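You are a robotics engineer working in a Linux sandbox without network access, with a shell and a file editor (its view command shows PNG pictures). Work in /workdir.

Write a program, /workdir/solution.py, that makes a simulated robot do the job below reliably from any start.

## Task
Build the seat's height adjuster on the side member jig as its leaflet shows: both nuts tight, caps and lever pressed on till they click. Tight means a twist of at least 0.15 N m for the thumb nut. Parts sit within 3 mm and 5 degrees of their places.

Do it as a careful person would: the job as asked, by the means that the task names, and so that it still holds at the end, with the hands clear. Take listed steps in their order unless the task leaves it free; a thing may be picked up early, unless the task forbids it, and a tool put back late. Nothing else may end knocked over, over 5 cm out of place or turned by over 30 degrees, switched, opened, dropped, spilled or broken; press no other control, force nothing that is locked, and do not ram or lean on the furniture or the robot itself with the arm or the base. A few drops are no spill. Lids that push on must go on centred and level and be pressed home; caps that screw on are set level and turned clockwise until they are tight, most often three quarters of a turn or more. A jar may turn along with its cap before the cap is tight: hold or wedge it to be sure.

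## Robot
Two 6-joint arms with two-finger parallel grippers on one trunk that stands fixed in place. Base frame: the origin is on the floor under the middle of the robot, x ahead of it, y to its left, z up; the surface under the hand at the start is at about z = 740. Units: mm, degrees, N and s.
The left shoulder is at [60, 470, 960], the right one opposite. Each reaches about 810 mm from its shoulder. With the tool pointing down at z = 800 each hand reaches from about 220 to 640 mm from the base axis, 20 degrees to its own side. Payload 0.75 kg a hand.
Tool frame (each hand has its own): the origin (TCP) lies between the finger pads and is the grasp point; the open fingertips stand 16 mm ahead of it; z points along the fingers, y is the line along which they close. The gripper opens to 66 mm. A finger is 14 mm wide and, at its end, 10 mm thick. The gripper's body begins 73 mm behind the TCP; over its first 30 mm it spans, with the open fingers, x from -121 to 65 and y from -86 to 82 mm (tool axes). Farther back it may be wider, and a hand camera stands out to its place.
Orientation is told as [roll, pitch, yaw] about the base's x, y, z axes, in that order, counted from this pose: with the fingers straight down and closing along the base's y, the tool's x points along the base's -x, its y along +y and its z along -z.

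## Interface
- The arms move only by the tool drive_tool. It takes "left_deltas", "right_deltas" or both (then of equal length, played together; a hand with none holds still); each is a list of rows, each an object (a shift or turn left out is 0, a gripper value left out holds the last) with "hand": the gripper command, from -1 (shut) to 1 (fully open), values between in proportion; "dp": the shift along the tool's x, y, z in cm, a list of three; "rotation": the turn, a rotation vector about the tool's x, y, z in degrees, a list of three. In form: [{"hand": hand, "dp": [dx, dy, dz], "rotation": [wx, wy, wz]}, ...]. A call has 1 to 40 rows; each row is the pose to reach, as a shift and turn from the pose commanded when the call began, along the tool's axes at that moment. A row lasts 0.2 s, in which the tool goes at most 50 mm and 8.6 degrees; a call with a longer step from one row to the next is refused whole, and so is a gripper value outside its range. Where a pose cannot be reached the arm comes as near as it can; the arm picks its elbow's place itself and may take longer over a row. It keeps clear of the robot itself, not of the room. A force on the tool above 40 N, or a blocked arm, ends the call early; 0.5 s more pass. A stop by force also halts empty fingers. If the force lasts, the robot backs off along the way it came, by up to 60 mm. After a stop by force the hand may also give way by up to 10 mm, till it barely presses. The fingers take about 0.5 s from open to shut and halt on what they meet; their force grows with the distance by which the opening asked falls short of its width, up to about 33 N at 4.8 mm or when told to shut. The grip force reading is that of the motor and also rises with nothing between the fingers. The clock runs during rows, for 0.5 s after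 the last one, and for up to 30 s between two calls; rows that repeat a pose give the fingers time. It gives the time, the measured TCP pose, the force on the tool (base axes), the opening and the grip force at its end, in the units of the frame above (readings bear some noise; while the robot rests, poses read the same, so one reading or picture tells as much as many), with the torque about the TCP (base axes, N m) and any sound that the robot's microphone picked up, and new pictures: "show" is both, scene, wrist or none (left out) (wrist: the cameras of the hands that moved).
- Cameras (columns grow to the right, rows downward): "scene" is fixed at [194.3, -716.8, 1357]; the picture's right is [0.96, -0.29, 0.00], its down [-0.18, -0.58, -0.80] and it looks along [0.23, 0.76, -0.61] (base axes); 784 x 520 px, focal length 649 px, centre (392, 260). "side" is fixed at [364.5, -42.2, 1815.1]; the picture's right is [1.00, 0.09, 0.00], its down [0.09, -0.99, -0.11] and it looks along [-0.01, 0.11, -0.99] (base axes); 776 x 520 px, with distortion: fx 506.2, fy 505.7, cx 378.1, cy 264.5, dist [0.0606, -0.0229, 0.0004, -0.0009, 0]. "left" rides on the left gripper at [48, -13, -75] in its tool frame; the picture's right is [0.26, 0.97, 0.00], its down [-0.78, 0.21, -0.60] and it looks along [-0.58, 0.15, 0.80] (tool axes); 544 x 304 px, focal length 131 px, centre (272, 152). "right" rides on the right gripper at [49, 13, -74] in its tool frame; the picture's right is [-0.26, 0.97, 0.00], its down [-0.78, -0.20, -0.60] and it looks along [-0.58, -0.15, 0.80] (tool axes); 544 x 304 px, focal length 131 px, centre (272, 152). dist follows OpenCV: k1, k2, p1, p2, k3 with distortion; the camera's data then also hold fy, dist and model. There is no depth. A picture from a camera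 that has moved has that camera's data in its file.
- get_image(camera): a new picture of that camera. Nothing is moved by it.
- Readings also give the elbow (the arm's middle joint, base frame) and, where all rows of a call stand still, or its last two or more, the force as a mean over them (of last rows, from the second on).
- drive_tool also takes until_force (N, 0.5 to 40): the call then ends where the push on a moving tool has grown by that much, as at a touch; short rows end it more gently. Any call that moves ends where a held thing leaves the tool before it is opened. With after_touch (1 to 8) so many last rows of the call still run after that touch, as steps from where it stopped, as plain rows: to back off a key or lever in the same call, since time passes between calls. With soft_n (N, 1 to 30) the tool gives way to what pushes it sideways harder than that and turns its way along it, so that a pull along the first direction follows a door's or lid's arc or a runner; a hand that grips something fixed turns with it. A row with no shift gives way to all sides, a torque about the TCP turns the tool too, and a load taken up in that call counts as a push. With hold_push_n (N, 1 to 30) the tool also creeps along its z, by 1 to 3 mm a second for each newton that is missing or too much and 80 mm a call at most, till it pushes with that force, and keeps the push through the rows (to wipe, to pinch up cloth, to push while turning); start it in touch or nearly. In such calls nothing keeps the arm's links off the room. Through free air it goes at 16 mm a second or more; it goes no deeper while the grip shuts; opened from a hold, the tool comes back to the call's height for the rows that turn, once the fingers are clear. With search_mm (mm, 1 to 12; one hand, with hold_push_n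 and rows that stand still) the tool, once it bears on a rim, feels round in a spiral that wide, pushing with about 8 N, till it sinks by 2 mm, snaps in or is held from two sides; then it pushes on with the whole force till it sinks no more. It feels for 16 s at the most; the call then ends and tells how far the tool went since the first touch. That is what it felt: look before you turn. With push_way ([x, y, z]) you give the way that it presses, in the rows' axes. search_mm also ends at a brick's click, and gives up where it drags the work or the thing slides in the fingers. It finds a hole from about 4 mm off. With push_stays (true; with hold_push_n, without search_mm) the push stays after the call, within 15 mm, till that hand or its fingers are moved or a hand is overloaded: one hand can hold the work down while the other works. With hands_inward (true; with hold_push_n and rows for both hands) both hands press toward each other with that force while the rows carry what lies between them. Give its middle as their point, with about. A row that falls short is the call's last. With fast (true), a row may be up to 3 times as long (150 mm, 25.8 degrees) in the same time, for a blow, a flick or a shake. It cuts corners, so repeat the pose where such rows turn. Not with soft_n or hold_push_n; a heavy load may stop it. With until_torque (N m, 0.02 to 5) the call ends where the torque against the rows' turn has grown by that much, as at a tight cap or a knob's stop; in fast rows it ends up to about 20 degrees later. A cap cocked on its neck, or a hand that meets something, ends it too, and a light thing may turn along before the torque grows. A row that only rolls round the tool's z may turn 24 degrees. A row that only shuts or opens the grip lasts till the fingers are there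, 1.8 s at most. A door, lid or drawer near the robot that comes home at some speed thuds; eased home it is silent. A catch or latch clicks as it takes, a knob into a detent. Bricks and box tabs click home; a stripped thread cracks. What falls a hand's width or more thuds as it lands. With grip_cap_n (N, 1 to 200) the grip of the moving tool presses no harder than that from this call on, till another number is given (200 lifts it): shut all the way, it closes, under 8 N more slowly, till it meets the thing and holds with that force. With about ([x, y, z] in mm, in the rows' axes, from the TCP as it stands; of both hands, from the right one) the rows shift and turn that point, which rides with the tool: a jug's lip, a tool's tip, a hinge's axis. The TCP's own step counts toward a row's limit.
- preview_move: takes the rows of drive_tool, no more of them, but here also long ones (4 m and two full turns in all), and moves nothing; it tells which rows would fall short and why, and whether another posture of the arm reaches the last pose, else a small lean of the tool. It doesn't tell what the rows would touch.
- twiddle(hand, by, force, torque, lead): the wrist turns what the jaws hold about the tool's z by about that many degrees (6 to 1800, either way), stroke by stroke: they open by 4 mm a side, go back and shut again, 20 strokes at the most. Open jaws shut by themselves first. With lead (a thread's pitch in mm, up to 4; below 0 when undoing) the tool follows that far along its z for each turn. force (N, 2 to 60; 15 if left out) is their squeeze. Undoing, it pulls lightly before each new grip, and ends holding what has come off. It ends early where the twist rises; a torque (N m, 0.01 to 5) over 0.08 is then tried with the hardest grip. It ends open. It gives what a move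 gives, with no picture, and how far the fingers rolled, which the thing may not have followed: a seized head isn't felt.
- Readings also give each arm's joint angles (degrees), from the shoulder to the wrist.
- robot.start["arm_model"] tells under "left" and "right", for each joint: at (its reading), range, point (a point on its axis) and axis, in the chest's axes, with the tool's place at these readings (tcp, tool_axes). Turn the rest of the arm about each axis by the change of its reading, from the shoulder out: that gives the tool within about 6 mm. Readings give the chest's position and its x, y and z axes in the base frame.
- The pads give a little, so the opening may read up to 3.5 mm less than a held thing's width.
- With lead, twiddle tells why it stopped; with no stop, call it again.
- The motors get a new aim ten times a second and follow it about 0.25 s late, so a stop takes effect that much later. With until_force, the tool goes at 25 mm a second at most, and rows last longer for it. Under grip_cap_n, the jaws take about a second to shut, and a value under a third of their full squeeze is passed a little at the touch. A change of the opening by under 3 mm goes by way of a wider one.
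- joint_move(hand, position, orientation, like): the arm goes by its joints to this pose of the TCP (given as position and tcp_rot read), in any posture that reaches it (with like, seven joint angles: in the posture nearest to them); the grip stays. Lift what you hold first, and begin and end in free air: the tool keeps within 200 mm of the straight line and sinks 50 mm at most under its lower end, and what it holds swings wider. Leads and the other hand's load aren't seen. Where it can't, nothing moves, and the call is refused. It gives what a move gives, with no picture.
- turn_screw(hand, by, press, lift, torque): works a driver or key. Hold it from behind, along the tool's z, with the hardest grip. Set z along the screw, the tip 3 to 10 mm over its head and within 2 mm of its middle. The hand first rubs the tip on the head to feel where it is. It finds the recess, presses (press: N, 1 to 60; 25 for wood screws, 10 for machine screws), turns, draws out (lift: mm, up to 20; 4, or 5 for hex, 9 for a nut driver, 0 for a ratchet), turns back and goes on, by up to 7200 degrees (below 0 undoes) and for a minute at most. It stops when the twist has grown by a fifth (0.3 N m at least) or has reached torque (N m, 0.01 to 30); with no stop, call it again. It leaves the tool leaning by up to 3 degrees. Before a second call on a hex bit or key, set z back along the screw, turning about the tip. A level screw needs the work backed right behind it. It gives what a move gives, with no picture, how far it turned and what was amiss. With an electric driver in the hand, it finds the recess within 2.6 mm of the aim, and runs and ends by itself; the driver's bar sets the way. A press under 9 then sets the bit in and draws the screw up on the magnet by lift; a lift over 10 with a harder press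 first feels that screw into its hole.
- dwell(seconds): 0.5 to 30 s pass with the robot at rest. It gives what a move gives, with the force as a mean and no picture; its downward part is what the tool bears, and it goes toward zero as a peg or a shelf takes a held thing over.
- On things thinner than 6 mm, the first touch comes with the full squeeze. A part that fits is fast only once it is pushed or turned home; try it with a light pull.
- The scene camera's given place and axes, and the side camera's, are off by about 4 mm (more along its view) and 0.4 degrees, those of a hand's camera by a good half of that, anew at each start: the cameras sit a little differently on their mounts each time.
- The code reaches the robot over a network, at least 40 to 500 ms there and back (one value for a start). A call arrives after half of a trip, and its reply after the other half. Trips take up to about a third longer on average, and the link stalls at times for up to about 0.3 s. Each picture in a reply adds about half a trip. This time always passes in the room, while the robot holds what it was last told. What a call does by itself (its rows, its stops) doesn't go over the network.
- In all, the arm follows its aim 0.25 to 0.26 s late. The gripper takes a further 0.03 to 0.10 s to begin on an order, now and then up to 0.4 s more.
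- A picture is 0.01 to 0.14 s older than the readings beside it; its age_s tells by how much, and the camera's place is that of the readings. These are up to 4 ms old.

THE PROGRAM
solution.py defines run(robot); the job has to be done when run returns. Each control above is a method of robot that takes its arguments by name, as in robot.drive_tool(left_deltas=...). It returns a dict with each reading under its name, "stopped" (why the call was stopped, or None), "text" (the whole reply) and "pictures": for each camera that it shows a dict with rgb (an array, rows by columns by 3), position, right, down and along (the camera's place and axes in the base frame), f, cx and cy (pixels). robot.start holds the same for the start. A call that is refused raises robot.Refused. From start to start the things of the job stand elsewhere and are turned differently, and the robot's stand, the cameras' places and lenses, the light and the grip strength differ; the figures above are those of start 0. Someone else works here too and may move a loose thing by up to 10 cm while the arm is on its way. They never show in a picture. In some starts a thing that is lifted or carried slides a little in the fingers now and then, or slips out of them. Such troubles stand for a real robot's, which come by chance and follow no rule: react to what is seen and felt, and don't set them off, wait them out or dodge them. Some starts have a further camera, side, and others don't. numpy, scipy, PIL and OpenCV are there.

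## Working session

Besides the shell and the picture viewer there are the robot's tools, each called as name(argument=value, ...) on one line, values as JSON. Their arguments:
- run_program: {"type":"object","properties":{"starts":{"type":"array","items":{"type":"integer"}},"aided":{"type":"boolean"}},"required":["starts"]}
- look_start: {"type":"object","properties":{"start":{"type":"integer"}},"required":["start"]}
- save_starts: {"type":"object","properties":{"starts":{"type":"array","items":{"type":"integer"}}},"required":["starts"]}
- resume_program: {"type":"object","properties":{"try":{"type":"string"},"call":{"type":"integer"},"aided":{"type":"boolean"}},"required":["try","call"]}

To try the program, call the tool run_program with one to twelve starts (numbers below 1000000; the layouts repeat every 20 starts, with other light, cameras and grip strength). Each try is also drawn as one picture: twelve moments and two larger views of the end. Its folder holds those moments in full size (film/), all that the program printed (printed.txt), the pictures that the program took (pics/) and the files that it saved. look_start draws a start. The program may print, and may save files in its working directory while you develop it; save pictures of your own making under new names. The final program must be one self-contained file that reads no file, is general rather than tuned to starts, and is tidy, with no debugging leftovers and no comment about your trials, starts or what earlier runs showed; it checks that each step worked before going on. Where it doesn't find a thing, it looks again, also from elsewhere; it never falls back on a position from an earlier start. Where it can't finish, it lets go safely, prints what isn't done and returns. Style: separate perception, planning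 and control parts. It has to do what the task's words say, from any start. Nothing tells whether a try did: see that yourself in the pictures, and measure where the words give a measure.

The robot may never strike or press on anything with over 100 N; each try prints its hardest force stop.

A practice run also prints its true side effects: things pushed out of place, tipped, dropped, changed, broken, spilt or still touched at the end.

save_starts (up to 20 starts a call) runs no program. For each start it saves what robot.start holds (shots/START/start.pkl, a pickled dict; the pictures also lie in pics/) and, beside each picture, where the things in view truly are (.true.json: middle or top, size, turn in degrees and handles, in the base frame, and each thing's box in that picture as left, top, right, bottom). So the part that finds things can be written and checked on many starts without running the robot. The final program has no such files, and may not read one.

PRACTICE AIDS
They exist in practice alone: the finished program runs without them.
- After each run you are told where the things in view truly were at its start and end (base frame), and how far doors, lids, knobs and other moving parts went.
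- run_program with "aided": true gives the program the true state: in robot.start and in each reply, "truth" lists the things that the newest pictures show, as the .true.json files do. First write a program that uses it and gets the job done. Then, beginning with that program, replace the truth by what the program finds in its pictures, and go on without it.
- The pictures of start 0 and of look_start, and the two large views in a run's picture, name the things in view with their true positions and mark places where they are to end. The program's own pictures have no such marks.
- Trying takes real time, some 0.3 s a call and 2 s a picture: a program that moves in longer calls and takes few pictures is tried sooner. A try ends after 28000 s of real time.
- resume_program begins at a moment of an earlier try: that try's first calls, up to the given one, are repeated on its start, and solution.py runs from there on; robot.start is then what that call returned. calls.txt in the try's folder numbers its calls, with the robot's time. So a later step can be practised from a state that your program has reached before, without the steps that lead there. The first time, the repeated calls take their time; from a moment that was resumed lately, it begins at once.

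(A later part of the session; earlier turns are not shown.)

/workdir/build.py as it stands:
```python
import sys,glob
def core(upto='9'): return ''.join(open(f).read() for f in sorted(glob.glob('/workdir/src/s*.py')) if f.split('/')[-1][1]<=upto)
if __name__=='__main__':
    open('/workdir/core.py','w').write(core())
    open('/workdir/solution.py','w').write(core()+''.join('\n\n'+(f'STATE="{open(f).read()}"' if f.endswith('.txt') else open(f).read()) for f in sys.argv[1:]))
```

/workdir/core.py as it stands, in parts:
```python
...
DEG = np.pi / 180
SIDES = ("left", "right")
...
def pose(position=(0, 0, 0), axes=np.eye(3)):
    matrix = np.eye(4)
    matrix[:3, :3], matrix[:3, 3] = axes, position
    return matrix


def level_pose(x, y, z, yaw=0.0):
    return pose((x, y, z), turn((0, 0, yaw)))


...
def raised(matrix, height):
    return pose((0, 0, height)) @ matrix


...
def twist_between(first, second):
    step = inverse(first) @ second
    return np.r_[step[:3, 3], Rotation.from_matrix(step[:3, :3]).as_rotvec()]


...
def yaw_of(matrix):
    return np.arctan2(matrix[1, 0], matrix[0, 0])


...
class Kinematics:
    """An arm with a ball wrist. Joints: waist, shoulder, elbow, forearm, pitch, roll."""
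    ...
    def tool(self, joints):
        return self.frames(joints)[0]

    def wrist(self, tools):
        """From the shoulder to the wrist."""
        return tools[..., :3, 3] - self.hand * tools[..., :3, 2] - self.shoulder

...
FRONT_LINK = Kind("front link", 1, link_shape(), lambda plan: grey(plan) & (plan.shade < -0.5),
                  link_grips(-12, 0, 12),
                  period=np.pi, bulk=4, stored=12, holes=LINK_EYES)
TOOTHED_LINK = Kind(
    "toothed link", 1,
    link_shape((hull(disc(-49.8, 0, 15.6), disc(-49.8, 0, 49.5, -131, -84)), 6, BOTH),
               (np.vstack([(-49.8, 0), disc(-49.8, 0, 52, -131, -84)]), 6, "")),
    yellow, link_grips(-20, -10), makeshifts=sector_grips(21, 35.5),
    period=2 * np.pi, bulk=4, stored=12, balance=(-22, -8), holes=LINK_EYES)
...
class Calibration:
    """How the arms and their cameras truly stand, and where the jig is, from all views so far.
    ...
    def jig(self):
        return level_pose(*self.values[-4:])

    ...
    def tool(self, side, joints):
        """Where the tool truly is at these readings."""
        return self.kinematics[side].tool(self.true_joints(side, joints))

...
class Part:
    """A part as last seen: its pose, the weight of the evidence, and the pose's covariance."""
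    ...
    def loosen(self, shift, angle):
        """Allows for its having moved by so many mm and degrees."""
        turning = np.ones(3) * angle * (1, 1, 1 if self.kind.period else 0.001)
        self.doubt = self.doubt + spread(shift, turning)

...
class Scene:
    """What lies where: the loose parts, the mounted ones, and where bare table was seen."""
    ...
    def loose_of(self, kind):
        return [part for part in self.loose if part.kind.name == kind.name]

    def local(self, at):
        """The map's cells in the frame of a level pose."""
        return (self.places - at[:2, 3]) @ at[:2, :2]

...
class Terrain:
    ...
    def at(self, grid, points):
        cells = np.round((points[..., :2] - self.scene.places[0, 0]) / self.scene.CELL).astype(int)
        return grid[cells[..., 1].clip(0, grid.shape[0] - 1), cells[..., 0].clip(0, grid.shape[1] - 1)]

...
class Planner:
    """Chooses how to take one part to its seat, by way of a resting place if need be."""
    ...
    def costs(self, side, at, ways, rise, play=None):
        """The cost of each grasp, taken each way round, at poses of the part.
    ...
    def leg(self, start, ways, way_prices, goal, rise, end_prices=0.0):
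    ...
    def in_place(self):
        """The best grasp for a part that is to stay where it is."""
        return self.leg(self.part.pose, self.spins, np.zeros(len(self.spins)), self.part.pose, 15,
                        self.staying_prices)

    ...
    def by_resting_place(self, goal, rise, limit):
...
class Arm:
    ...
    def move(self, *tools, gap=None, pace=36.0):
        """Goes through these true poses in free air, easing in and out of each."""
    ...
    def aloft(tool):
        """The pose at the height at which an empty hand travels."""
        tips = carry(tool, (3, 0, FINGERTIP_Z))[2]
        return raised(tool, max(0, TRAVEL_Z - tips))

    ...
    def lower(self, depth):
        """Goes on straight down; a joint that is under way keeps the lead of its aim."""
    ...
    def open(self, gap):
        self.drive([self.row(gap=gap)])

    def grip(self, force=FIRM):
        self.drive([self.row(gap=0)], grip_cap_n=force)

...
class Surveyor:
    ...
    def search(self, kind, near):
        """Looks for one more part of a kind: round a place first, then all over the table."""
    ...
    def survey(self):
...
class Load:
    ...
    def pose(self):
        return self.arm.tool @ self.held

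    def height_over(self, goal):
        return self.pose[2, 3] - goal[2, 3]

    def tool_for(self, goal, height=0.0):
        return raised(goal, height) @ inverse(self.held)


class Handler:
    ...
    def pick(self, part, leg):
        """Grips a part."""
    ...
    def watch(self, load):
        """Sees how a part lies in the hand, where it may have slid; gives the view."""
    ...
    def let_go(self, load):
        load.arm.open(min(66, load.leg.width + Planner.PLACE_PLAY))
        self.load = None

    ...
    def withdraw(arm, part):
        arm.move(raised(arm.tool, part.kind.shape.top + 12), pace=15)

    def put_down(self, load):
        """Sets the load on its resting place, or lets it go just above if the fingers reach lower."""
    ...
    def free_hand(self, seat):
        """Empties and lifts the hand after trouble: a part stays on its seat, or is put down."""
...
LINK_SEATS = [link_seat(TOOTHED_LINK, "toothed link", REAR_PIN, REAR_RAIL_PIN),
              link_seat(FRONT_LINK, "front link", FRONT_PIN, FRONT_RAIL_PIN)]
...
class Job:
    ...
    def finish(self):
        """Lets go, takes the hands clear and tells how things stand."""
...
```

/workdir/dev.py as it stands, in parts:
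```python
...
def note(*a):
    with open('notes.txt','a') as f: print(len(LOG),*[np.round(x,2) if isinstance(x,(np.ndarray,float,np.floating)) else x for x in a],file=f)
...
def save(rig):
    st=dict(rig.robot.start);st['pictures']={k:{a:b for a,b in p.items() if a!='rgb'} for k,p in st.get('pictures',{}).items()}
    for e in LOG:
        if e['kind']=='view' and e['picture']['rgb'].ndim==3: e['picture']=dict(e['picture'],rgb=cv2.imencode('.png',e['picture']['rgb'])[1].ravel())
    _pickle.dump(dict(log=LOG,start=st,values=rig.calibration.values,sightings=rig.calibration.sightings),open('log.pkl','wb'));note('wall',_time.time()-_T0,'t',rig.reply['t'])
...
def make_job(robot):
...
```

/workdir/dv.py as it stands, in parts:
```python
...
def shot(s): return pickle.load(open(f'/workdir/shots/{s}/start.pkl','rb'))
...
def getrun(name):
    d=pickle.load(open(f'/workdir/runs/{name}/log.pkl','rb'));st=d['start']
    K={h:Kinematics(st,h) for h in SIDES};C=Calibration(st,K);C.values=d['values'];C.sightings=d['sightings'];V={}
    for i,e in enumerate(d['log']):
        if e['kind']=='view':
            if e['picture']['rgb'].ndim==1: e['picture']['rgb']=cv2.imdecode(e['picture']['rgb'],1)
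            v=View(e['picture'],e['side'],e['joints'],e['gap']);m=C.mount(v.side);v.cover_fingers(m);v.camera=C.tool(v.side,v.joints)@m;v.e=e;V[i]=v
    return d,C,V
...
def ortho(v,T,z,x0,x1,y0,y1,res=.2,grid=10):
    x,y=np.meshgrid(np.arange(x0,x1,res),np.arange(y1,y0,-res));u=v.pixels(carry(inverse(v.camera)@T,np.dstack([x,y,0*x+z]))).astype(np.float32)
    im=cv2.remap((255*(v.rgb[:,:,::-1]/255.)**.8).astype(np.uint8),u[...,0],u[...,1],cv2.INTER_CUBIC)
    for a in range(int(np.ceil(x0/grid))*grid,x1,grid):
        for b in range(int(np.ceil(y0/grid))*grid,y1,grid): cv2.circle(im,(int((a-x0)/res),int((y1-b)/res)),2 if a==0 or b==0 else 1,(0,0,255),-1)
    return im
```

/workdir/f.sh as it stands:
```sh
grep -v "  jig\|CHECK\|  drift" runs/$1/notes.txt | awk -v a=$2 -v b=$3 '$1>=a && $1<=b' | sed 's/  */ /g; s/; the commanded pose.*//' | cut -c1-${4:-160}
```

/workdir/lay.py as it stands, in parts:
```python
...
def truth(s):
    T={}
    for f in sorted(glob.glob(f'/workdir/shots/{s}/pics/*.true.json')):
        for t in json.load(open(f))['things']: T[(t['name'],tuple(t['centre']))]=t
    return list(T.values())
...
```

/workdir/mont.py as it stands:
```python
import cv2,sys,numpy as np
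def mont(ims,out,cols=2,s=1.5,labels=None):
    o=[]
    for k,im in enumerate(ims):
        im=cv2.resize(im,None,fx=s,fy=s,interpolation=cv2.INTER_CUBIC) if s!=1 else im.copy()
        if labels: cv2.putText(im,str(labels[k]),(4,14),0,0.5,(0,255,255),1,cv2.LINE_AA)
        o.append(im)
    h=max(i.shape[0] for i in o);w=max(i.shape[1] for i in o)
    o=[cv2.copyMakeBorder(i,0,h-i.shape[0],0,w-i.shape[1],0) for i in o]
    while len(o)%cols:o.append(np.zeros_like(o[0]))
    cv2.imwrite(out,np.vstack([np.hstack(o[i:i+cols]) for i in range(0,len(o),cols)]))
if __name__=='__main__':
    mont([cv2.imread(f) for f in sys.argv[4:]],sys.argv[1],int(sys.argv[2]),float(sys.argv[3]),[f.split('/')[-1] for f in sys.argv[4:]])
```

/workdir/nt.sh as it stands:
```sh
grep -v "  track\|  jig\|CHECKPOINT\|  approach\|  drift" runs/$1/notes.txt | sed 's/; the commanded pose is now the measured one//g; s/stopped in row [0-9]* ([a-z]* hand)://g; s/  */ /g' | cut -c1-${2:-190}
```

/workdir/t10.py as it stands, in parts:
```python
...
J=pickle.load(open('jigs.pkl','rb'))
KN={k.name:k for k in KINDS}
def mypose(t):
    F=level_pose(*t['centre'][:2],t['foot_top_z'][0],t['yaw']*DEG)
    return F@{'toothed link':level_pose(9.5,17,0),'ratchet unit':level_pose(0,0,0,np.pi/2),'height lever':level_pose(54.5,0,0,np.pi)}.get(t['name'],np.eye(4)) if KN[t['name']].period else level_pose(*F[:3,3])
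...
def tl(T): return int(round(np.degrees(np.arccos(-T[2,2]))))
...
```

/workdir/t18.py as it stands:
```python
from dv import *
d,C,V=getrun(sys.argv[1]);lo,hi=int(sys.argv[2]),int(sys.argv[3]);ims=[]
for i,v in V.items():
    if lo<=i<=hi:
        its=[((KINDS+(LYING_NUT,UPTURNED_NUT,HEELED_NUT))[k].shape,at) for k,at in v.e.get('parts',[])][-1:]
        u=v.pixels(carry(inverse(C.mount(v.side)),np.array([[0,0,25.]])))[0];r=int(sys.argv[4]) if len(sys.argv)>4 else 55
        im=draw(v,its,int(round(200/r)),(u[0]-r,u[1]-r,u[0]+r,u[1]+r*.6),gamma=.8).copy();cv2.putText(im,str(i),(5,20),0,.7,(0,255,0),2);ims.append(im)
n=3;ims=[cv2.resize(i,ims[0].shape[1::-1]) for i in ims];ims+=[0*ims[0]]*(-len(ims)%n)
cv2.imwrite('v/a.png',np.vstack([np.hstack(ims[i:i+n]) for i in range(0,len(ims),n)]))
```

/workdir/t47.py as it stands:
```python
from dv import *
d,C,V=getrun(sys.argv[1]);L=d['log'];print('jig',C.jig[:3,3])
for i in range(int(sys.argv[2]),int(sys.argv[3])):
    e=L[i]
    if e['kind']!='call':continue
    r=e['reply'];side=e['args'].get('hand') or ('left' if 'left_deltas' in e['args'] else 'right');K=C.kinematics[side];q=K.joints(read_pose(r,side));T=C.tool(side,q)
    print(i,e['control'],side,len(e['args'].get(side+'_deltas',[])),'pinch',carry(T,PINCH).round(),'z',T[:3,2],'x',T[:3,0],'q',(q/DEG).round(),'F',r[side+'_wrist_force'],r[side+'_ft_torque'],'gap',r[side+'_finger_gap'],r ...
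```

```bash
cd /workdir; cat > x15.py <<'E'
def cycle(job,grips,tag,rise=65):
    S,H=job.scene,job.handler;k=TOOTHED_LINK
    try:
        if not S.loose_of(k): job.surveyor.search(k,job.last_seen)
        p=S.loose_of(k)[0];job.last_seen=p.middle;leg=Planner(S,p,grips).in_place()
        if np.isinf(leg.cost): note('CYC',tag,'no grasp');return
        load=H.pick(p,leg);arm=load.arm;t0=arm.tool;h0=load.held.copy();foot=p.pose.copy()
        try: arm.move(raised(t0,rise),pace=26)
        except Trouble as t:
            note('CYC',tag,'OUT at',arm.tool[2,3]-t0[2,3],'tilt',np.arccos(-t0[2,2])/DEG);H.load=None;arm.open(50);arm.move(arm.aloft(arm.tool));return
        H.watch(load);note('CYC',tag,'held',twist_between(h0,load.held)/(1,1,1,DEG,DEG,DEG),'tilt',np.arccos(-t0[2,2])/DEG,arm.gap)
        arm.move(load.tool_for(foot,12),load.tool_for(foot,3),pace=15);arm.lower(load.height_over(foot)+1);H.let_go(load)
        q=Part(k,level_pose(*load.pose[:2,3],foot[2,3],yaw_of(load.pose)));q.loosen((2,2,.6),(.1,.1,3));S.loose.append(q);H.withdraw(arm,q)
    except Hopeless: raise
    except Trouble as t: note('TROUBLE',t);H.free_hand(LINK_SEATS[0])
def run(robot):
    job=make_job(robot);S=job.scene;k=TOOTHED_LINK
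    try:
        job.surveyor.survey()
        for _ in range(6): cycle(job,k.makeshifts,'sector')
        for _ in range(3):
            try:
                if not S.loose_of(k): job.surveyor.search(k,job.last_seen)
                p=S.loose_of(k)[0];P=Planner(S,p);leg=P.by_resting_place(job.rig.calibration.jig@LINK_SEATS[0].pose,22,99);job.handler.put_down(job.handler.pick(p,leg));break
            except Hopeless: raise
            except Trouble as t: note('TROUBLE',t);job.handler.free_hand(LINK_SEATS[0])
        for _ in range(6): cycle(job,k.grips,'bar')
    except Trouble as t: note('GAVE UP',t)
    finally: save(job.rig)
    job.to_do=[];job.finish()
E
python3 build.py dev.py x15.py
```

```text
(no output)
```

run_program(starts=[403,406,415,400])

```text
start 403: the program ran to its end; ended at 426 s after 192 calls; force stops 0; side effects: none; picture: runs/035_start403/film.png
truly, at the start (base frame, mm): pivot bush middle [301.0, 160.0, 745.0], turned -123.0 degrees; pivot bush middle [540.0, 305.0, 745.0], turned 58.0 degrees; front link middle [591.0, 198.0, 755.0], turned -92.0 degrees; toothed link middle [581.0, 19.0, 755.0], turned -92.0 degrees; ratchet unit middle [591.0, -206.0, 760.0], turned -105.0 degrees; retaining cap middle [432.0, 283.0, 747.0], turned 2.0 degrees; retaining cap middle [409.0, 227.0, 747.0], turned -66.0 degrees; retaining cap middle [489.0, 212.0, 747.0], turned -87.0 degrees; retaining cap middle [361.0, 172.0, 747.0], turned -148.0 degrees; thumb nut middle [407.0, -356.0, 748.0], turned 166.0 degrees; thumb nut middle [318.0, -416.0, 748.0], turned 131.0 degrees; height lever middle [601.0, -323.0, 748.0], turned -172.0 degrees; hub cap middle [369.0, -309.0, 747.0], turned -3.0 degrees; link pad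 middle [586.0, 101.0, 746.0], turned -92.0 degrees
truly, at the end (base frame, mm): pivot bush middle [301.0, 160.0, 745.0], turned -123.0 degrees; pivot bush middle [540.0, 305.0, 745.0], turned 58.0 degrees; front link middle [591.0, 198.0, 755.0], turned -92.0 degrees; toothed link middle [505.0, 25.0, 757.0], turned -93.0 degrees; ratchet unit middle [591.0, -206.0, 760.0], turned -105.0 degrees; retaining cap middle [432.0, 283.0, 747.0], turned 2.0 degrees; retaining cap middle [409.0, 227.0, 747.0], turned -66.0 degrees; retaining cap middle [489.0, 212.0, 747.0], turned -87.0 degrees; retaining cap middle [361.0, 172.0, 747.0], turned -148.0 degrees; thumb nut middle [407.0, -356.0, 748.0], turned 166.0 degrees; thumb nut middle [318.0, -416.0, 748.0], turned 131.0 degrees; height lever middle [601.0, -323.0, 748.0], turned -172.0 degrees; hub cap middle [369.0, -309.0, 747.0], turned -3.0 degrees; knurled nut middle [595.0, -520.0, 748.0], turned 90.0 degrees; gearbox cover middle [599.0, -610.0, 748.0], turned -90.0 degrees; gear middle [430.0, -780.0, 754.0], turned 90.0 degrees
The height adjuster is built.

start 406: the program ran to its end; ended at 262 s after 120 calls; force stops 0; side effects: none; picture: runs/035_start406/film.png
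truly, at the start (base frame, mm): pivot bush middle [351.0, 237.0, 745.0], turned -26.0 degrees; pivot bush middle [505.0, 400.0, 745.0], turned 173.0 degrees; front link middle [536.0, 268.0, 755.0], turned -84.0 degrees; toothed link middle [554.0, 89.0, 755.0], turned -84.0 degrees; ratchet unit middle [542.0, -55.0, 760.0], turned -98.0 degrees; retaining cap middle [403.0, 355.0, 747.0], turned 98.0 degrees; retaining cap middle [418.0, 284.0, 747.0], turned 123.0 degrees; retaining cap middle [285.0, 252.0, 747.0], turned -116.0 degrees; retaining cap middle [278.0, 342.0, 747.0], turned -68.0 degrees; thumb nut middle [475.0, -118.0, 748.0], turned -72.0 degrees; thumb nut middle [442.0, -192.0, 748.0], turned -179.0 degrees; height lever middle [352.0, -200.0, 748.0], turned -121.0 degrees; hub cap middle [532.0, -258.0, 747.0], turned 132.0 degrees; link pad middle [547.0, 171.0, 746.0], turned -84.0 degrees; height adjuster leaflet middle [744.0, 117.0, 873.0], turned -97.0 degrees
truly, at the end (base frame, mm): pivot bush middle [351.0, 237.0, 745.0], turned -26.0 degrees; pivot bush middle [505.0, 400.0, 745.0], turned 173.0 degrees; front link middle [536.0, 268.0, 755.0], turned -84.0 degrees; toothed link middle [469.0, 96.0, 750.0], turned -99.0 degrees; ratchet unit middle [542.0, -55.0, 760.0], turned -98.0 degrees; retaining cap middle [403.0, 355.0, 747.0], turned 98.0 degrees; retaining cap middle [418.0, 284.0, 747.0], turned 123.0 degrees; retaining cap middle [285.0, 252.0, 747.0], turned -116.0 degrees; retaining cap middle [278.0, 342.0, 747.0], turned -68.0 degrees; thumb nut middle [475.0, -118.0, 748.0], turned -72.0 degrees; thumb nut middle [442.0, -192.0, 748.0], turned -179.0 degrees; height lever middle [352.0, -200.0, 748.0], turned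 -121.0 degrees; hub cap middle [532.0, -258.0, 747.0], turned 132.0 degrees; gear middle [380.0, -680.0, 754.0], turned 90.0 degrees; knurled nut middle [545.0, -420.0, 748.0], turned 90.0 degrees; gearbox cover middle [549.0, -510.0, 748.0], turned -90.0 degrees
The height adjuster is built.

start 415: the program ran to its end; ended at 439 s after 239 calls; force stops 0; side effects: none; picture: runs/035_start415/film.png
truly, at the start (base frame, mm): pivot bush middle [318.0, 170.0, 745.0], turned -65.0 degrees; pivot bush middle [317.0, 111.0, 745.0], turned 104.0 degrees; front link middle [613.0, 221.0, 755.0], turned -94.0 degrees; toothed link middle [598.0, 41.0, 755.0], turned -94.0 degrees; ratchet unit middle [604.0, -116.0, 760.0], turned -90.0 degrees; retaining cap middle [458.0, 336.0, 747.0], turned -44.0 degrees; retaining cap middle [380.0, 232.0, 747.0], turned -23.0 degrees; retaining cap middle [471.0, 190.0, 747.0], turned -85.0 degrees; retaining cap middle [310.0, 268.0, 747.0], turned -70.0 degrees; thumb nut middle [312.0, -139.0, 748.0], turned -67.0 degrees; thumb nut middle [335.0, -204.0, 748.0], turned 85.0 degrees; height lever middle [526.0, -212.0, 748.0], turned -17.0 degrees; hub cap middle [348.0, -287.0, 747.0], turned -107.0 degrees; link pad middle [605.0, 124.0, 746.0], turned -94.0 degrees
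truly, at the end (base frame, mm): pivot bush middle [318.0, 170.0, 745.0], turned -65.0 degrees; pivot bush middle [317.0, 111.0, 745.0], turned 104.0 degrees; front link middle [617.0, 225.0, 755.0], turned -95.0 degrees; toothed link middle [520.0, 76.0, 750.0], turned -94.0 degrees; ratchet unit middle [604.0, -116.0, 760.0], turned -90.0 degrees; retaining cap middle [458.0, 336.0, 747.0], turned -44.0 degrees; retaining cap middle [380.0, 232.0, 747.0], turned -23.0 degrees; retaining cap middle [471.0, 190.0, 747.0], turned -85.0 degrees; retaining cap middle [310.0, 268.0, 747.0], turned -70.0 degrees; thumb nut middle [312.0, -139.0, 748.0], turned -67.0 degrees; thumb nut middle [335.0, -204.0, 748.0], turned 85.0 degrees; height lever middle [526.0, -212.0, 748.0], turned -17.0 degrees; hub cap middle [348.0, -287.0, 747.0], turned -107.0 degrees; knurled nut middle [595.0, -470.0, 748.0], turned 90.0 degrees; gear middle [430.0, -730.0, 754.0], turned 90.0 degrees; gearbox cover middle [599.0, -560.0, 748.0], turned -90.0 degrees
The height adjuster is built.

start 400: the program ran to its end; ended at 481 s after 405 calls; force stops 0; side effects: none; picture: runs/035_start400/film.png
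truly, at the start (base frame, mm): pivot bush middle [364.0, 300.0, 745.0], turned 172.0 degrees; pivot bush middle [306.0, 289.0, 745.0], turned -123.0 degrees; front link middle [505.0, 277.0, 755.0], turned -79.0 degrees; toothed link middle [537.0, 100.0, 755.0], turned -79.0 degrees; ratchet unit middle [524.0, -85.0, 760.0], turned -94.0 degrees; retaining cap middle [277.0, 397.0, 747.0], turned 39.0 degrees; retaining cap middle [333.0, 370.0, 747.0], turned -93.0 degrees; retaining cap middle [380.0, 247.0, 747.0], turned 2.0 degrees; retaining cap middle [255.0, 311.0, 747.0], turned -93.0 degrees; thumb nut middle [398.0, -147.0, 748.0], turned -121.0 degrees; thumb nut middle [355.0, -314.0, 748.0], turned 51.0 degrees; height lever middle [569.0, -170.0, 748.0], turned -13.0 degrees; hub cap middle [317.0, -188.0, 747.0], turned -75.0 degrees; link pad middle [523.0, 182.0, 746.0], turned -79.0 degrees; height adjuster leaflet middle [725.0, 135.0, 873.0], turned -90.0 degrees
truly, at the end (base frame, mm): pivot bush middle [364.0, 300.0, 745.0], turned 172.0 degrees; pivot bush middle [306.0, 289.0, 745.0], turned -123.0 degrees; front link middle [505.0, 277.0, 755.0], turned -79.0 degrees; toothed link middle [405.0, -8.0, 769.0], turned -90.0 degrees; ratchet unit middle [524.0, -85.0, 760.0], turned -94.0 degrees; retaining cap middle [277.0, 397.0, 747.0], turned 39.0 degrees; retaining cap middle [333.0, 370.0, 747.0], turned -93.0 degrees; retaining cap middle [380.0, 247.0, 747.0], turned 2.0 degrees; retaining cap middle [255.0, 311.0, 747.0], turned -93.0 degrees; thumb nut middle [398.0, -147.0, 748.0], turned -121.0 degrees; thumb nut middle [355.0, -314.0, 748.0], turned 51.0 degrees; height lever middle [569.0, -170.0, 748.0], turned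 -13.0 degrees; hub cap middle [317.0, -188.0, 747.0], turned -75.0 degrees; gear middle [380.0, -680.0, 754.0], turned 90.0 degrees; knurled nut middle [545.0, -420.0, 748.0], turned 90.0 degrees; gearbox cover middle [549.0, -510.0, 748.0], turned -90.0 degrees
The height adjuster is built.
```

```bash
cd /workdir; for s in 403 406 415 400; do echo == $s; grep -e CYC -e TROUBLE -e route -e GAVE runs/035_start$s/notes.txt | sed 's/  */ /g; s/; the comm.*//' | cut -c1-150; done
```

```text
== 403
57 CYC sector OUT at 64.03 tilt 30.15
72 CYC sector OUT at 63.2 tilt 29.89
88 CYC sector OUT at 62.31 tilt 23.94
104 CYC sector OUT at 63.2 tilt 24.25
118 CYC sector OUT at 64.33 tilt 18.08
185 GAVE UP a toothed link is missing
== 406
50 CYC sector OUT at 66.29 tilt 15.24
65 CYC sector held [ 0.8 5.07 -6.23 -23.2 4.08 0.12] tilt 8.79 35.4
66 TROUBLE the left arm was stopped: stopped in row 4 (left hand): the held thing left the tool
75 TROUBLE the toothed link is not where it was
87 TROUBLE the toothed link is not where it was
99 TROUBLE the toothed link is not where it was
117 TROUBLE the toothed link is not seen in the hand
117 route [501. 138. 68.] [445. 137. 75.] [411. 137. 75.]
118 GAVE UP the left arm was stopped: stopped in row 1 (left hand): the held thing left the tool
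== 415
52 CYC sector OUT at 62.63 tilt 35.02
66 CYC sector OUT at 63.91 tilt 30.13
80 CYC sector OUT at 65.47 tilt 24.16
102 CYC sector OUT at 65.52 tilt 17.9
118 TROUBLE the toothed link is not seen in the hand
130 TROUBLE the toothed link is not where it was
142 TROUBLE the toothed link is not where it was
150 TROUBLE the toothed link is not where it was
162 TROUBLE the toothed link is not where it was
173 TROUBLE the fingers missed the toothed link
177 TROUBLE the toothed link is not where it was
187 TROUBLE the fingers missed the toothed link
192 TROUBLE the toothed link is not where it was
212 CYC bar held [ 0.14 -0.63 -2.25 -1.43 1.06 -0.75] tilt 24.16 21.4
232 CYC bar held [ 0.8 -0.58 -1.89 -0.53 0.23 -0.61] tilt 23.93 21.2
== 400
55 CYC sector held [ 0.1 0.04 0.02 0.28 -0.22 -0.07] tilt 9.27 35.4
69 CYC sector held [ 0.15 -0.13 -0.02 0.3 -0.22 -0.24] tilt 9.14 35.1
83 CYC sector held [ 0.07 -0.19 0.01 0.27 -0.11 -0.17] tilt 8.92 35.3
97 CYC sector held [ 0.08 -0.03 0.15 0.17 -0.34 -0.16] tilt 9.0 35.2
111 CYC sector held [ 0.18 -0.18 0.08 0.29 -0.13 -0.21] tilt 6.07 35.3
125 CYC sector held [ 0.12 -0.29 0.05 0.52 -0.06 -0.31] tilt 6.08 35.1
137 route [518. 154. 25.] [475. 107. 57.] [452. 82. 80.] [409. 35. 79.]
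172 CYC bar held [-0.04 -0.05 0.32 -0.33 -0.33 -0.1 ] tilt 17.98 21.4
203 CYC bar held [-0.08 -0.04 0.26 0.35 -0.07 -0.06] tilt 18.2 21.6
233 CYC bar held [ 0.05 0.02 -0.04 0.28 -0.02 -0.11] tilt 18.18 21.2
269 CYC bar held [ 0.03 0.06 0.03 0.32 -0.12 -0.04] tilt 18.22 21.5
301 CYC bar held [-0.02 -0.03 0.2 0.18 -0.09 0.02] tilt 18.11 21.5
331 CYC bar held [ 0.06 0.05 0.13 0.4 -0.26 -0.09] tilt 18.0 21.6
```

```bash
cd /workdir; cat > t51.py <<'E'
import pickle,sys,glob,numpy as np
for n in sorted(glob.glob(sys.argv[1])):
    L=pickle.load(open(n+'/log.pkl','rb'))['log'];out=[]
    for i,e in enumerate(L):
        if e['kind']=='call' and e['args'].get('grip_cap_n')==200:
            s='left' if 'left_deltas' in e['args'] else 'right';r=e['reply'];g=r[s+'_finger_gap']
            if 34<g<38 or g>50: out.append(f"{s[0]}{g:.1f}:{r[s+'_gripper_force']:.0f}")
    print(n[5:],*out)
E
python3 t51.py 'runs/03[45]*'; python3 t18.py 035_start406 40 68 90
```

```text
034_start400 l35.4:33 r53.1:32 r53.2:33 r52.9:33
034_start401 l36.0:33
034_start403 l36.6:24 l36.6:23 l35.2:23 l35.4:23
034_start404 r53.4:33
034_start406 l35.7:25
034_start407 l35.6:33 l53.2:33 r53.0:33 l53.4:33 r37.1:33
034_start408 l35.9:24 r53.3:25
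034_start411 l35.7:32 l34.9:32 r53.2:32 r53.2:32
034_start413 l35.2:33
034_start415 l35.4:31 l35.1:30 l36.9:31 l36.9:31 l35.7:31
034_start416 l35.6:33
034_start419 l34.9:32 r53.1:32
035_start400 l35.4:33 l35.2:33 l35.3:33 l35.2:33 l35.3:33 l35.1:34 l35.2:33
035_start403 l35.3:23 l36.5:23 l36.0:23 l35.7:23 l35.2:23
035_start406 l35.4:25 l35.9:25 l35.3:25 l35.5:25 l35.6:24
035_start415 l35.7:31 l36.2:30 l35.4:31 l35.6:32 l35.0:31 l35.8:31 l36.0:31 l35.7:31
```

View /workdir/v/a.png

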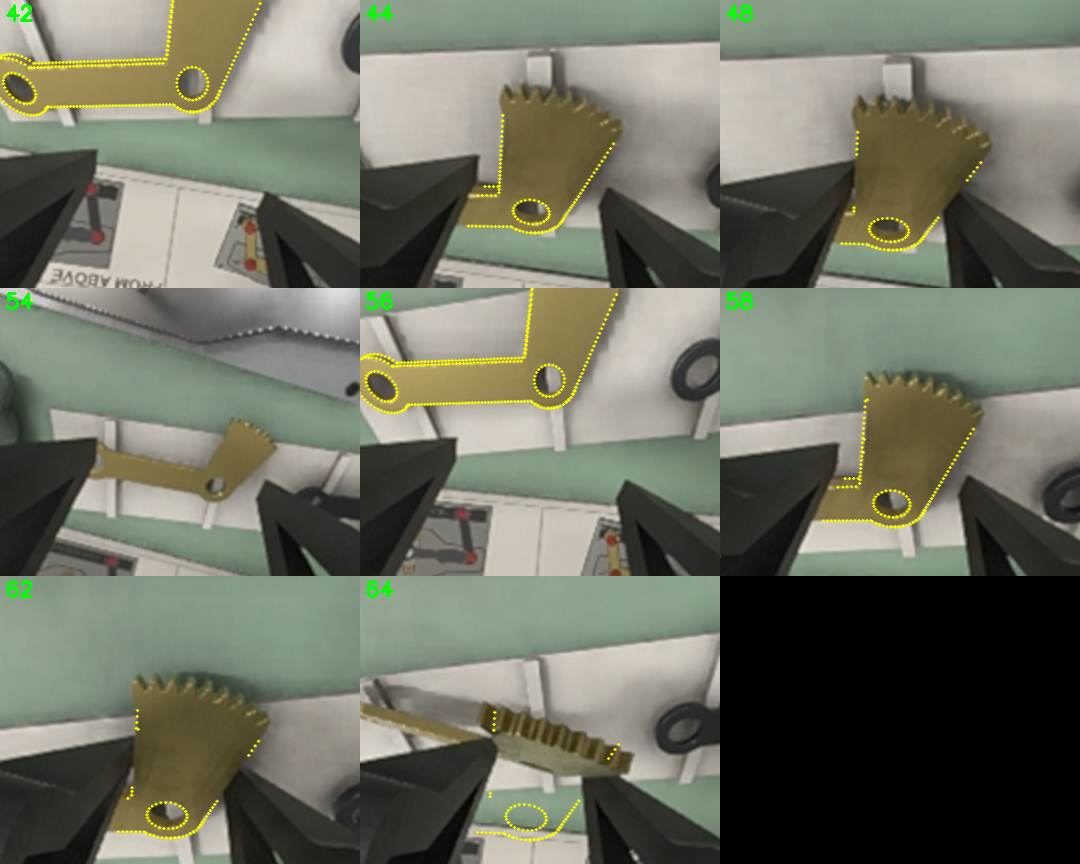

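```bash
cd /workdir
cat > t52.py <<'E'
from t10 import *
def scene(s):
    st=shot(s);K={h:Kinematics(st,h) for h in SIDES};C=Calibration(st,K);C.values[-4:-2]=J[s][:2];S=Scene(C)
    for t in truth(s):
        if t['name'] in KN: S.loose.append(Part(KN[t['name']],mypose(t)))
    x,y=np.moveaxis(S.places,2,0);S.table=(x>232)&(y<J[s][1]+450)&~((x>J[s][0]+285)&(abs(y-J[s][1]-60)<230))
    for p in S.loose:
        if p.kind.stored:S.table&=~(abs(S.local(p.pose)-(0,-8))<(90,45)).all(2)
    return S,C
def pick(P,at):
    best=(np.inf,)
    for h in SIDES:
        c=P.costs(h,at,P.ways,15,15)+P.way_prices[:,None]+P.prices/2;w,g=np.unravel_index(c.argmin(),c.shape)
        T=at@P.ways[w]@P.hands[g]
        best=min(best,(round(c.min(),1),h[0],tl(P.hands[g]),int(P.way_prices[w]*2),int(np.linalg.norm(P.calibration.kinematics[h].wrist(T)))))
    return best
if __name__=='__main__':
  for s in range(20):
    S,C=scene(s);p=S.loose_of(TOOTHED_LINK)[0];P=Planner(S,p,TOOTHED_LINK.grips);f=S.loose_of(FRONT_LINK)[0]
    print(s,p.pose[:2,3].round(),'jig',C.jig[:2,3].round(),'front',pick(Planner(S,f),f.pose),'sect',pick(Planner(S,p,TOOTHED_LINK.makeshifts),p.pose),'bar',*[pick(P,p.pose@level_pose(-22+dx,dy,0,a*DEG)@level_pose(22,0,0)) for dx,dy,a in((0,0,0),(0,-40,0),(-12,-35,20))])
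E
python3 t52.py | sed "s/np.float64//g; s/[,']//g"
```

```text
0 [556.  94.] jig [374.  56.] front ((-0.1) l 0 0 485) sect ((-0.4) l 9 0 539) bar ((2.5) l 18 0 561) ((1.1) l 12 0 548) ((0.7) l 9 0 545)
1 [634. 118.] jig [421. 118.] front ((2.1) l 9 0 571) sect ((1.6) l 24 0 544) bar ((12.2) l 24 12 585) ((6.4) l 24 0 586) ((3.7) l 24 0 564)
2 [554.  82.] jig [375.  60.] front ((-0.0) l 0 0 517) sect ((-0.3) l 9 0 547) bar ((4.2) l 18 0 579) ((1.6) l 12 0 558) ((0.9) l 12 0 545)
3 [598.   9.] jig [417. -35.] front ((3.0) l 15 0 575) sect ((3.6) l 30 0 559) bar (inf) ((10.6) l 35 4 584) ((5.9) l 30 0 574)
4 [ 604. -166.] jig [ 428. -188.] front ((10.2) l 40 0 583) sect ((3.8) r 24 0 575) bar ((7.9) r 24 4 581) ((3.0) r 15 0 569) ((6.5) r 6 8 573)
5 [553.  70.] jig [370.  55.] front ((-0.0) l 0 0 538) sect ((-0.1) l 12 0 546) bar ((5.6) l 24 0 580) ((2.2) l 15 0 561) ((1.3) l 12 0 554)
6 [572.  81.] jig [379.  59.] front ((-0.1) l 0 0 517) sect ((0.1) l 12 0 551) bar ((4.8) l 24 0 573) ((2.2) l 18 0 556) ((1.3) l 15 0 548)
7 [618. 150.] jig [423. 112.] front ((0.2) l 3 0 546) sect ((0.2) l 15 0 544) bar ((7.3) l 24 4 578) ((2.9) l 18 0 566) ((1.7) l 15 0 555)
8 [562. 125.] jig [378.  55.] front ((-0.0) l 0 0 521) sect ((-0.6) l 6 0 543) bar ((3.3) l 18 0 570) ((0.9) l 9 0 548) ((0.6) l 9 0 539)
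9 [ 570. -118.] jig [ 382. -131.] front ((5.3) l 24 0 577) sect ((7.2) r 30 0 588) bar ((5.6) r 24 0 578) ((2.4) r 15 0 562) ((6.1) r 12 4 582)
10 [553. -22.] jig [373. -39.] front ((0.6) l 9 0 551) sect ((2.8) l 24 0 566) bar ((11.0) r 35 4 586) ((6.2) r 24 0 583) ((4.5) l 24 0 573)
11 [607. 150.] jig [418. 116.] front ((0.0) l 0 0 538) sect ((-0.1) l 12 0 545) bar ((5.6) l 24 0 581) ((2.1) l 15 0 561) ((1.3) l 12 0 554)
12 [554. -51.] jig [ 372. -140.] front ((0.1) l 6 0 540) sect ((5.8) l 30 0 581) bar ((10.8) r 24 8 587) ((5.2) r 24 0 575) ((5.3) l 30 0 569)
13 [556. 120.] jig [374.  69.] front ((0.0) l 0 0 524) sect ((-0.6) l 6 0 542) bar ((3.3) l 15 0 574) ((0.8) l 6 0 552) ((0.5) l 6 0 546)
14 [630.  76.] jig [425.  15.] front ((2.6) l 12 0 574) sect ((2.5) l 24 0 563) bar ((15.6) l 35 12 588) ((8.8) l 30 4 581) ((5.0) l 24 0 578)
15 [614.  30.] jig [421.  14.] front ((4.9) l 16 0 585) sect ((3.5) l 30 0 559) bar (inf) ((11.4) l 30 8 585) ((6.5) l 30 0 579)
16 [613.  84.] jig [421.  12.] front ((0.2) l 6 0 542) sect ((1.6) l 18 0 563) bar ((9.8) l 30 4 587) ((4.9) l 24 0 574) ((3.0) l 24 0 553)
17 [ 580. -109.] jig [ 381. -140.] front ((4.9) l 24 0 573) sect ((9.1) r 30 4 588) bar ((7.9) r 24 4 581) ((3.5) r 18 0 570) ((8.0) r 12 8 581)
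18 [629.  72.] jig [417.   6.] front ((1.3) l 12 0 559) sect ((2.6) l 24 0 564) bar ((13.9) l 30 12 588) ((7.8) l 30 0 587) ((4.6) l 24 0 575)
19 [569. -12.] jig [367. -37.] front ((1.3) l 12 0 559) sect ((3.2) l 24 0 570) bar ((14.6) r 35 12 583) ((8.4) l 35 0 583) ((5.0) l 30 0 564)
```

```bash
cd /workdir; cat > t53.py <<'E'
from dv import *
ims=[]
for run,i in (('035_start406',42),('035_start406',54),('034_start403',200),('034_start400',104)):
    d,C,V=getrun(run)
    if not ims or run!='035_start406':
        j=[k for k in V if any(a==5 for a,_ in V[k].e.get('parts',[]))][0];T=V[j].camera@V[j].e['parts'][0][1]
    ims.append(ortho(V[i],T,0,-130,110,-100,60,.45))
cv2.imwrite('v/a.png',np.vstack([np.hstack(ims[:2]),np.hstack(ims[2:])]))
E
python3 t53.py
```

```text
(no output)
```

View /workdir/v/a.png

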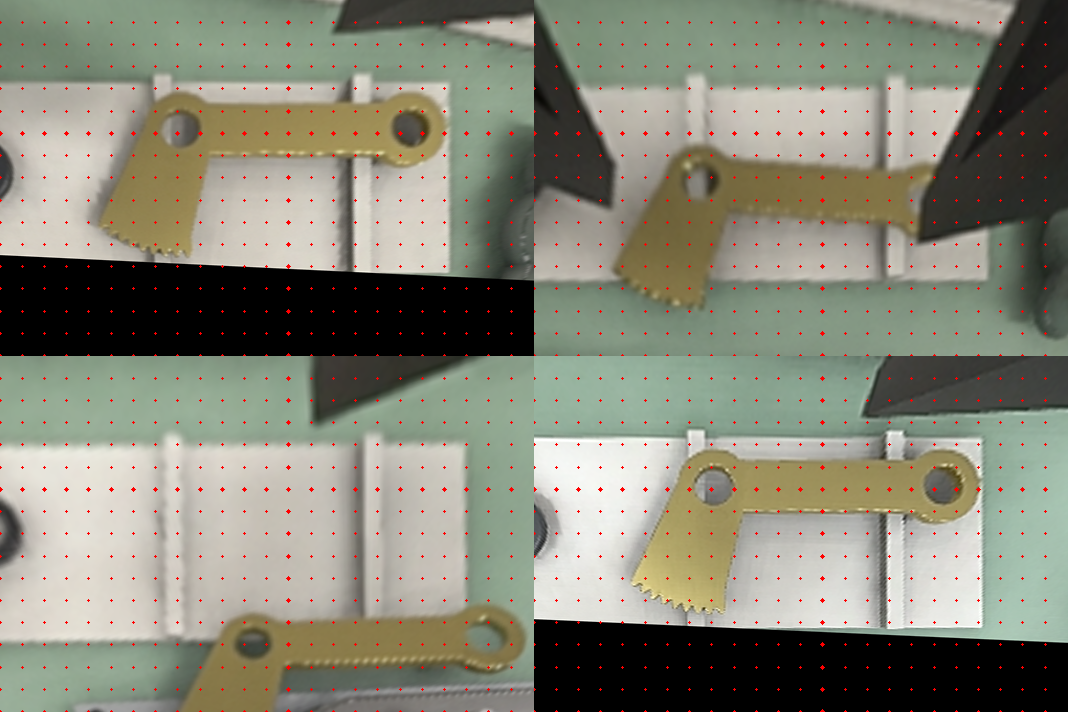

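```bash
cd /workdir; sh f.sh 034_start400 351 372 | grep -v approach; python3 t18.py 034_start400 320 366 100; echo; sh f.sh 034_start407 252 300 | grep -v approach; python3 t47.py 034_start407 266 274 | cut -c1-230; sh f.sh 034_start411 283 325 | grep -v approach; python3 t47.py 034_start411 295 302 | cut -c1-230
```

```text
352 SEATED ratchet unit True 0.38 [-1.49 0.06 16.86] [-1.5 0.32 17.57] 2.03 542.8
354 ratchet unit right cost 5.37 tilt 12.0 False [516.03 -97. 739.85] w 53.0 False
356 track 355 ratchet unit True 0.95 0.76 [ 1.27 -0.57 -0.7 ] [-0.01 0.01 0.06] z -0.85 gap 65.7
358 track 357 ratchet unit True 0.96 0.82 [-0.34 0.19 -0.55] [ 0.02 -0.04 0.02] z -1.4 gap 65.7
364 track 363 ratchet unit True 0.93 0.71 [-0.52 0.14 -0.23] [0.49 0.09 1.01] z -1.63 gap 52.9
364 route [518. -98. 50.] [495. -70. 65.] [464. -34. 89.] [419. 18. 105.] [396. 45. 105.]
366 track 365 ratchet unit True 0.96 0.71 [-0.1 0.02 0.02] [0.16 0.07 0.92] z 69.72 gap 52.9
366 miss [-1.64 -1.69 43.84 -0.22 0.5 1.29] held [ 5.84 0.46 33.72]

253 track 252 ratchet unit True 0.92 0.54 [-0.07 0.05 0.08] [ 0. 0. -0.09] z 0.12 gap 65.8
259 track 258 ratchet unit True 0.71 0.82 [-0.15 -0.09 -0.83] [ 0.01 -0.05 0.28] z -0.71 gap 65.8
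269 track 268 ratchet unit True 0.62 0.64 [ 0.4 -0.3 0.83] [-0.11 0.45 -2.64] z 0.12 gap 53.2
269 route [613. 9. 53.] [593. 83. 62.] [543. 129. 108.] [485. 157. 108.] [479. 159. 104.]
270 TROUBLE the left arm was stopped: stopped in row 8 (left hand): the force on the tool passed its limit at 40 N (the readings are from after the stop)
270 route [605. 16. 55.] [533. -45. 66.] [516. -60. 67.] [ 465. -104. 55.] [ 462. -107. 58.]
274 track 273 ratchet unit True 0.86 0.66 [-0.09 -0.03 0.31] [ 0.21 -0.33 -1.01] z 5.67 gap 53.2
278 ratchet unit right cost 13.76 tilt 3.0 True [ 459.79 -105.84 740. ] w 53.0 False
281 track 280 ratchet unit True 0.98 0.76 [-0.07 -0.53 -0.99] [-0. 0.02 -0.1 ] z -0.99 gap 65.8
283 track 282 ratchet unit True 0.94 0.82 [-1.02 0.55 -1.02] [-0. -0.1 0.13] z -2.01 gap 65.8
287 track 286 ratchet unit True 0.91 0.71 [-0.46 -0.27 -0.03] [ 0.63 -0.16 2.43] z -2.05 gap 53.0
287 route [ 458. -106. 53.] [ 348. -133. 53.] [ 339. -135. 48.]
289 track 288 ratchet unit True 0.94 0.71 [-0.14 -0.03 0.06] [ 0.04 0.18 -0.04] z 8.22 gap 53.0
293 ratchet unit left cost 7.05 tilt 24.0 False [ 338.05 -136.52 740. ] w 53.0 False
296 track 295 ratchet unit True 0.89 0.78 [ 2.64 1.11 -0.03] [-0.02 0.02 -0.65] z -0.03 gap 66.1
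299 track 298 ratchet unit True 0.92 0.84 [-0.18 0.06 0.29] [ 0.01 -0.12 0.11] z 0.26 gap 66.1
jig [417.57 112.15 739.9 ]
266 joint_move left 0 pinch [614.   9. 761.] z [ 0.47 -0.43 -0.77] x [-0.56  0.52 -0.64] q [-38.  78.  31.  -7.  30.   8.] F [-15.3, 13.1, 2.6] [-0.11, -0.22, 0.02] gap 65.8 None None
267 drive_tool left 1 pinch [613.   9. 760.] z [ 0.47 -0.43 -0.77] x [-0.56  0.52 -0.64] q [-38.  78.  32.  -6.  30.   8.] F [-9.7, 7.6, 3.1] [-0.06, 0.11, 0.01] gap 53.2 None None
269 drive_tool left 36 pinch [605.  16. 761.] z [ 0.46 -0.39 -0.8 ] x [-0.6   0.52 -0.6 ] q [-39.  76.  34.  -3.  33.   3.] F [-10.3, 6.7, -0.1] [-0.02, -0.09, 0.01] gap 53.2 stopped in row 8 (left hand): the force on the tool pas
270 drive_tool left 19 pinch [ 461. -106.  766.] z [ 0.48 -0.43 -0.77] x [-0.57  0.52 -0.64] q [-57.  73.  40.  18.  29. -29.] F [-1.7, 3.2, 1.1] [0.2, 0.18, 0.1] gap 53.2 None None
271 joint_move left 0 pinch [ 461. -106.  766.] z [ 0.48 -0.43 -0.77] x [-0.57  0.52 -0.64] q [-58.  73.  40.  19.  29. -29.] F [-2.5, 4.9, 0.6] [-0.01, 0.09, 0.0] gap 53.2 None None
272 dwell right 0 pinch [ 347. -480.  936.] z [ 0.01  0.   -1.  ] x [-1.   -0.   -0.01] q [ -2.   2. 110.   1.  67.  -7.] F [0.3, -1.0, 0.4] [0.02, -0.02, 0.01] gap 65.8 None None
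283 push 10 [0.59 0.02 1.99] [-2.8 2.7 17.1] True
287 SEATED cap on the front rail pin False 0.8 [-0.23 0.2 -0.21] 2.17 525.4
287 ratchet unit right cost 15.65 tilt 44.0 False [617.41 -18.81 740.04] w 53.0 False
290 track 289 ratchet unit True 0.98 0.57 [ 1.4 -0.08 0.79] [ 0.03 -0.08 -0.38] z 0.83 gap 65.7
292 track 291 ratchet unit True 0.87 0.79 [-0.27 -0.55 -0.39] [ 0.1 -0.06 0.05] z 0.44 gap 65.7
298 track 297 ratchet unit True 0.83 0.53 [-0.06 -0.26 0.45] [ 0.14 -0.23 -0.07] z 0.88 gap 53.2
298 route [622. -19. 54.] [564. 21. 61.] [555. 27. 68.] [494. 67. 108.] [451. 95. 108.]
299 TROUBLE the right arm was stopped: stopped in row 10 (right hand): the force on the tool passed its limit at 40 N (the readings are from after the stop)
299 route [560. 9. 67.] [562. -85. 59.] [ 558. -148. 58.] [ 554. -181. 53.]
303 track 302 ratchet unit True 0.8 0.54 [0.3 0.13 0.28] [ 0.51 -1.98 0.06] z 6.28 gap 53.2
307 ratchet unit right cost 12.99 tilt 40.0 False [ 549.25 -180.42 740. ] w 53.0 False
309 track 308 ratchet unit True 0.98 0.5 [ 0.68 1.19 -0.25] [ 0. -0. -0.05] z -0.25 gap 66.5
312 track 311 ratchet unit True 0.95 0.82 [ 0.03 -0.45 -0.38] [ 0.16 -0.1 0.14] z -0.63 gap 66.5
318 track 317 ratchet unit True 0.84 0.56 [ 0.07 -0.08 0.02] [ 0.38 -0.18 0.05] z -0.61 gap 53.2
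318 route [ 553. -180. 54.] [ 531. -110. 58.] [517. -69. 61.] [500. -25. 93.] [464. 64. 105.] [462. 69. 109.] [450. 95. 109.]
320 track 319 ratchet unit True 0.88 0.56 [ 0.05 0.01 -0.08] [-0.46 -0.04 -0.08] z 67.38 gap 53.2
320 miss [-3.86 -2.58 41.32 -0.81 0.74 0.14] held [16.55 -0.21 31.9 ]
jig [417.43 111.49 739.91]
295 joint_move right 0 pinch [622. -19. 761.] z [ 0.67  0.19 -0.72] x [-0.69 -0.2  -0.69] q [ 43.  79.  30. -31.  35.  54.] F [-11.4, -10.6, 4.1] [-0.14, 0.13, -0.14] gap 65.7 None None
296 drive_tool right 1 pinch [622. -19. 761.] z [ 0.67  0.19 -0.72] x [-0.69 -0.2  -0.69] q [ 43.  79.  30. -31.  35.  54.] F [-8.0, -7.2, 5.5] [-0.21, 0.3, -0.15] gap 53.2 None None
298 drive_tool right 20 pinch [560.   9. 762.] z [ 0.64  0.15 -0.75] x [-0.72 -0.22 -0.66] q [ 50.  75.  38. -36.  39.  64.] F [1.6, 1.6, -2.7] [-0.26, 0.07, -0.13] gap 53.2 stopped in row 10 (right hand): the force on the tool pa
299 drive_tool right 20 pinch [ 552. -181.  766.] z [ 0.65 -0.18 -0.73] x [-0.71  0.18 -0.68] q [ 42.  56.  76. -59.  40. 108.] F [-7.3, -5.0, 2.0] [-0.12, 0.08, -0.19] gap 53.2 None None
300 joint_move right 0 pinch [ 554. -180.  767.] z [ 0.66 -0.18 -0.73] x [-0.7   0.19 -0.69] q [ 42.  56.  76. -59.  40. 110.] F [1.3, 2.3, 0.0] [-0.19, 0.08, -0.2] gap 53.2 None None
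301 dwell right 0 pinch [ 553. -180.  766.] z [ 0.66 -0.18 -0.73] x [-0.71  0.19 -0.68] q [ 42.  56.  76. -59.  39. 109.] F [-4.2, -3.3, -0.6] [0.11, -0.01, 0.16] gap 53.2 None None
```

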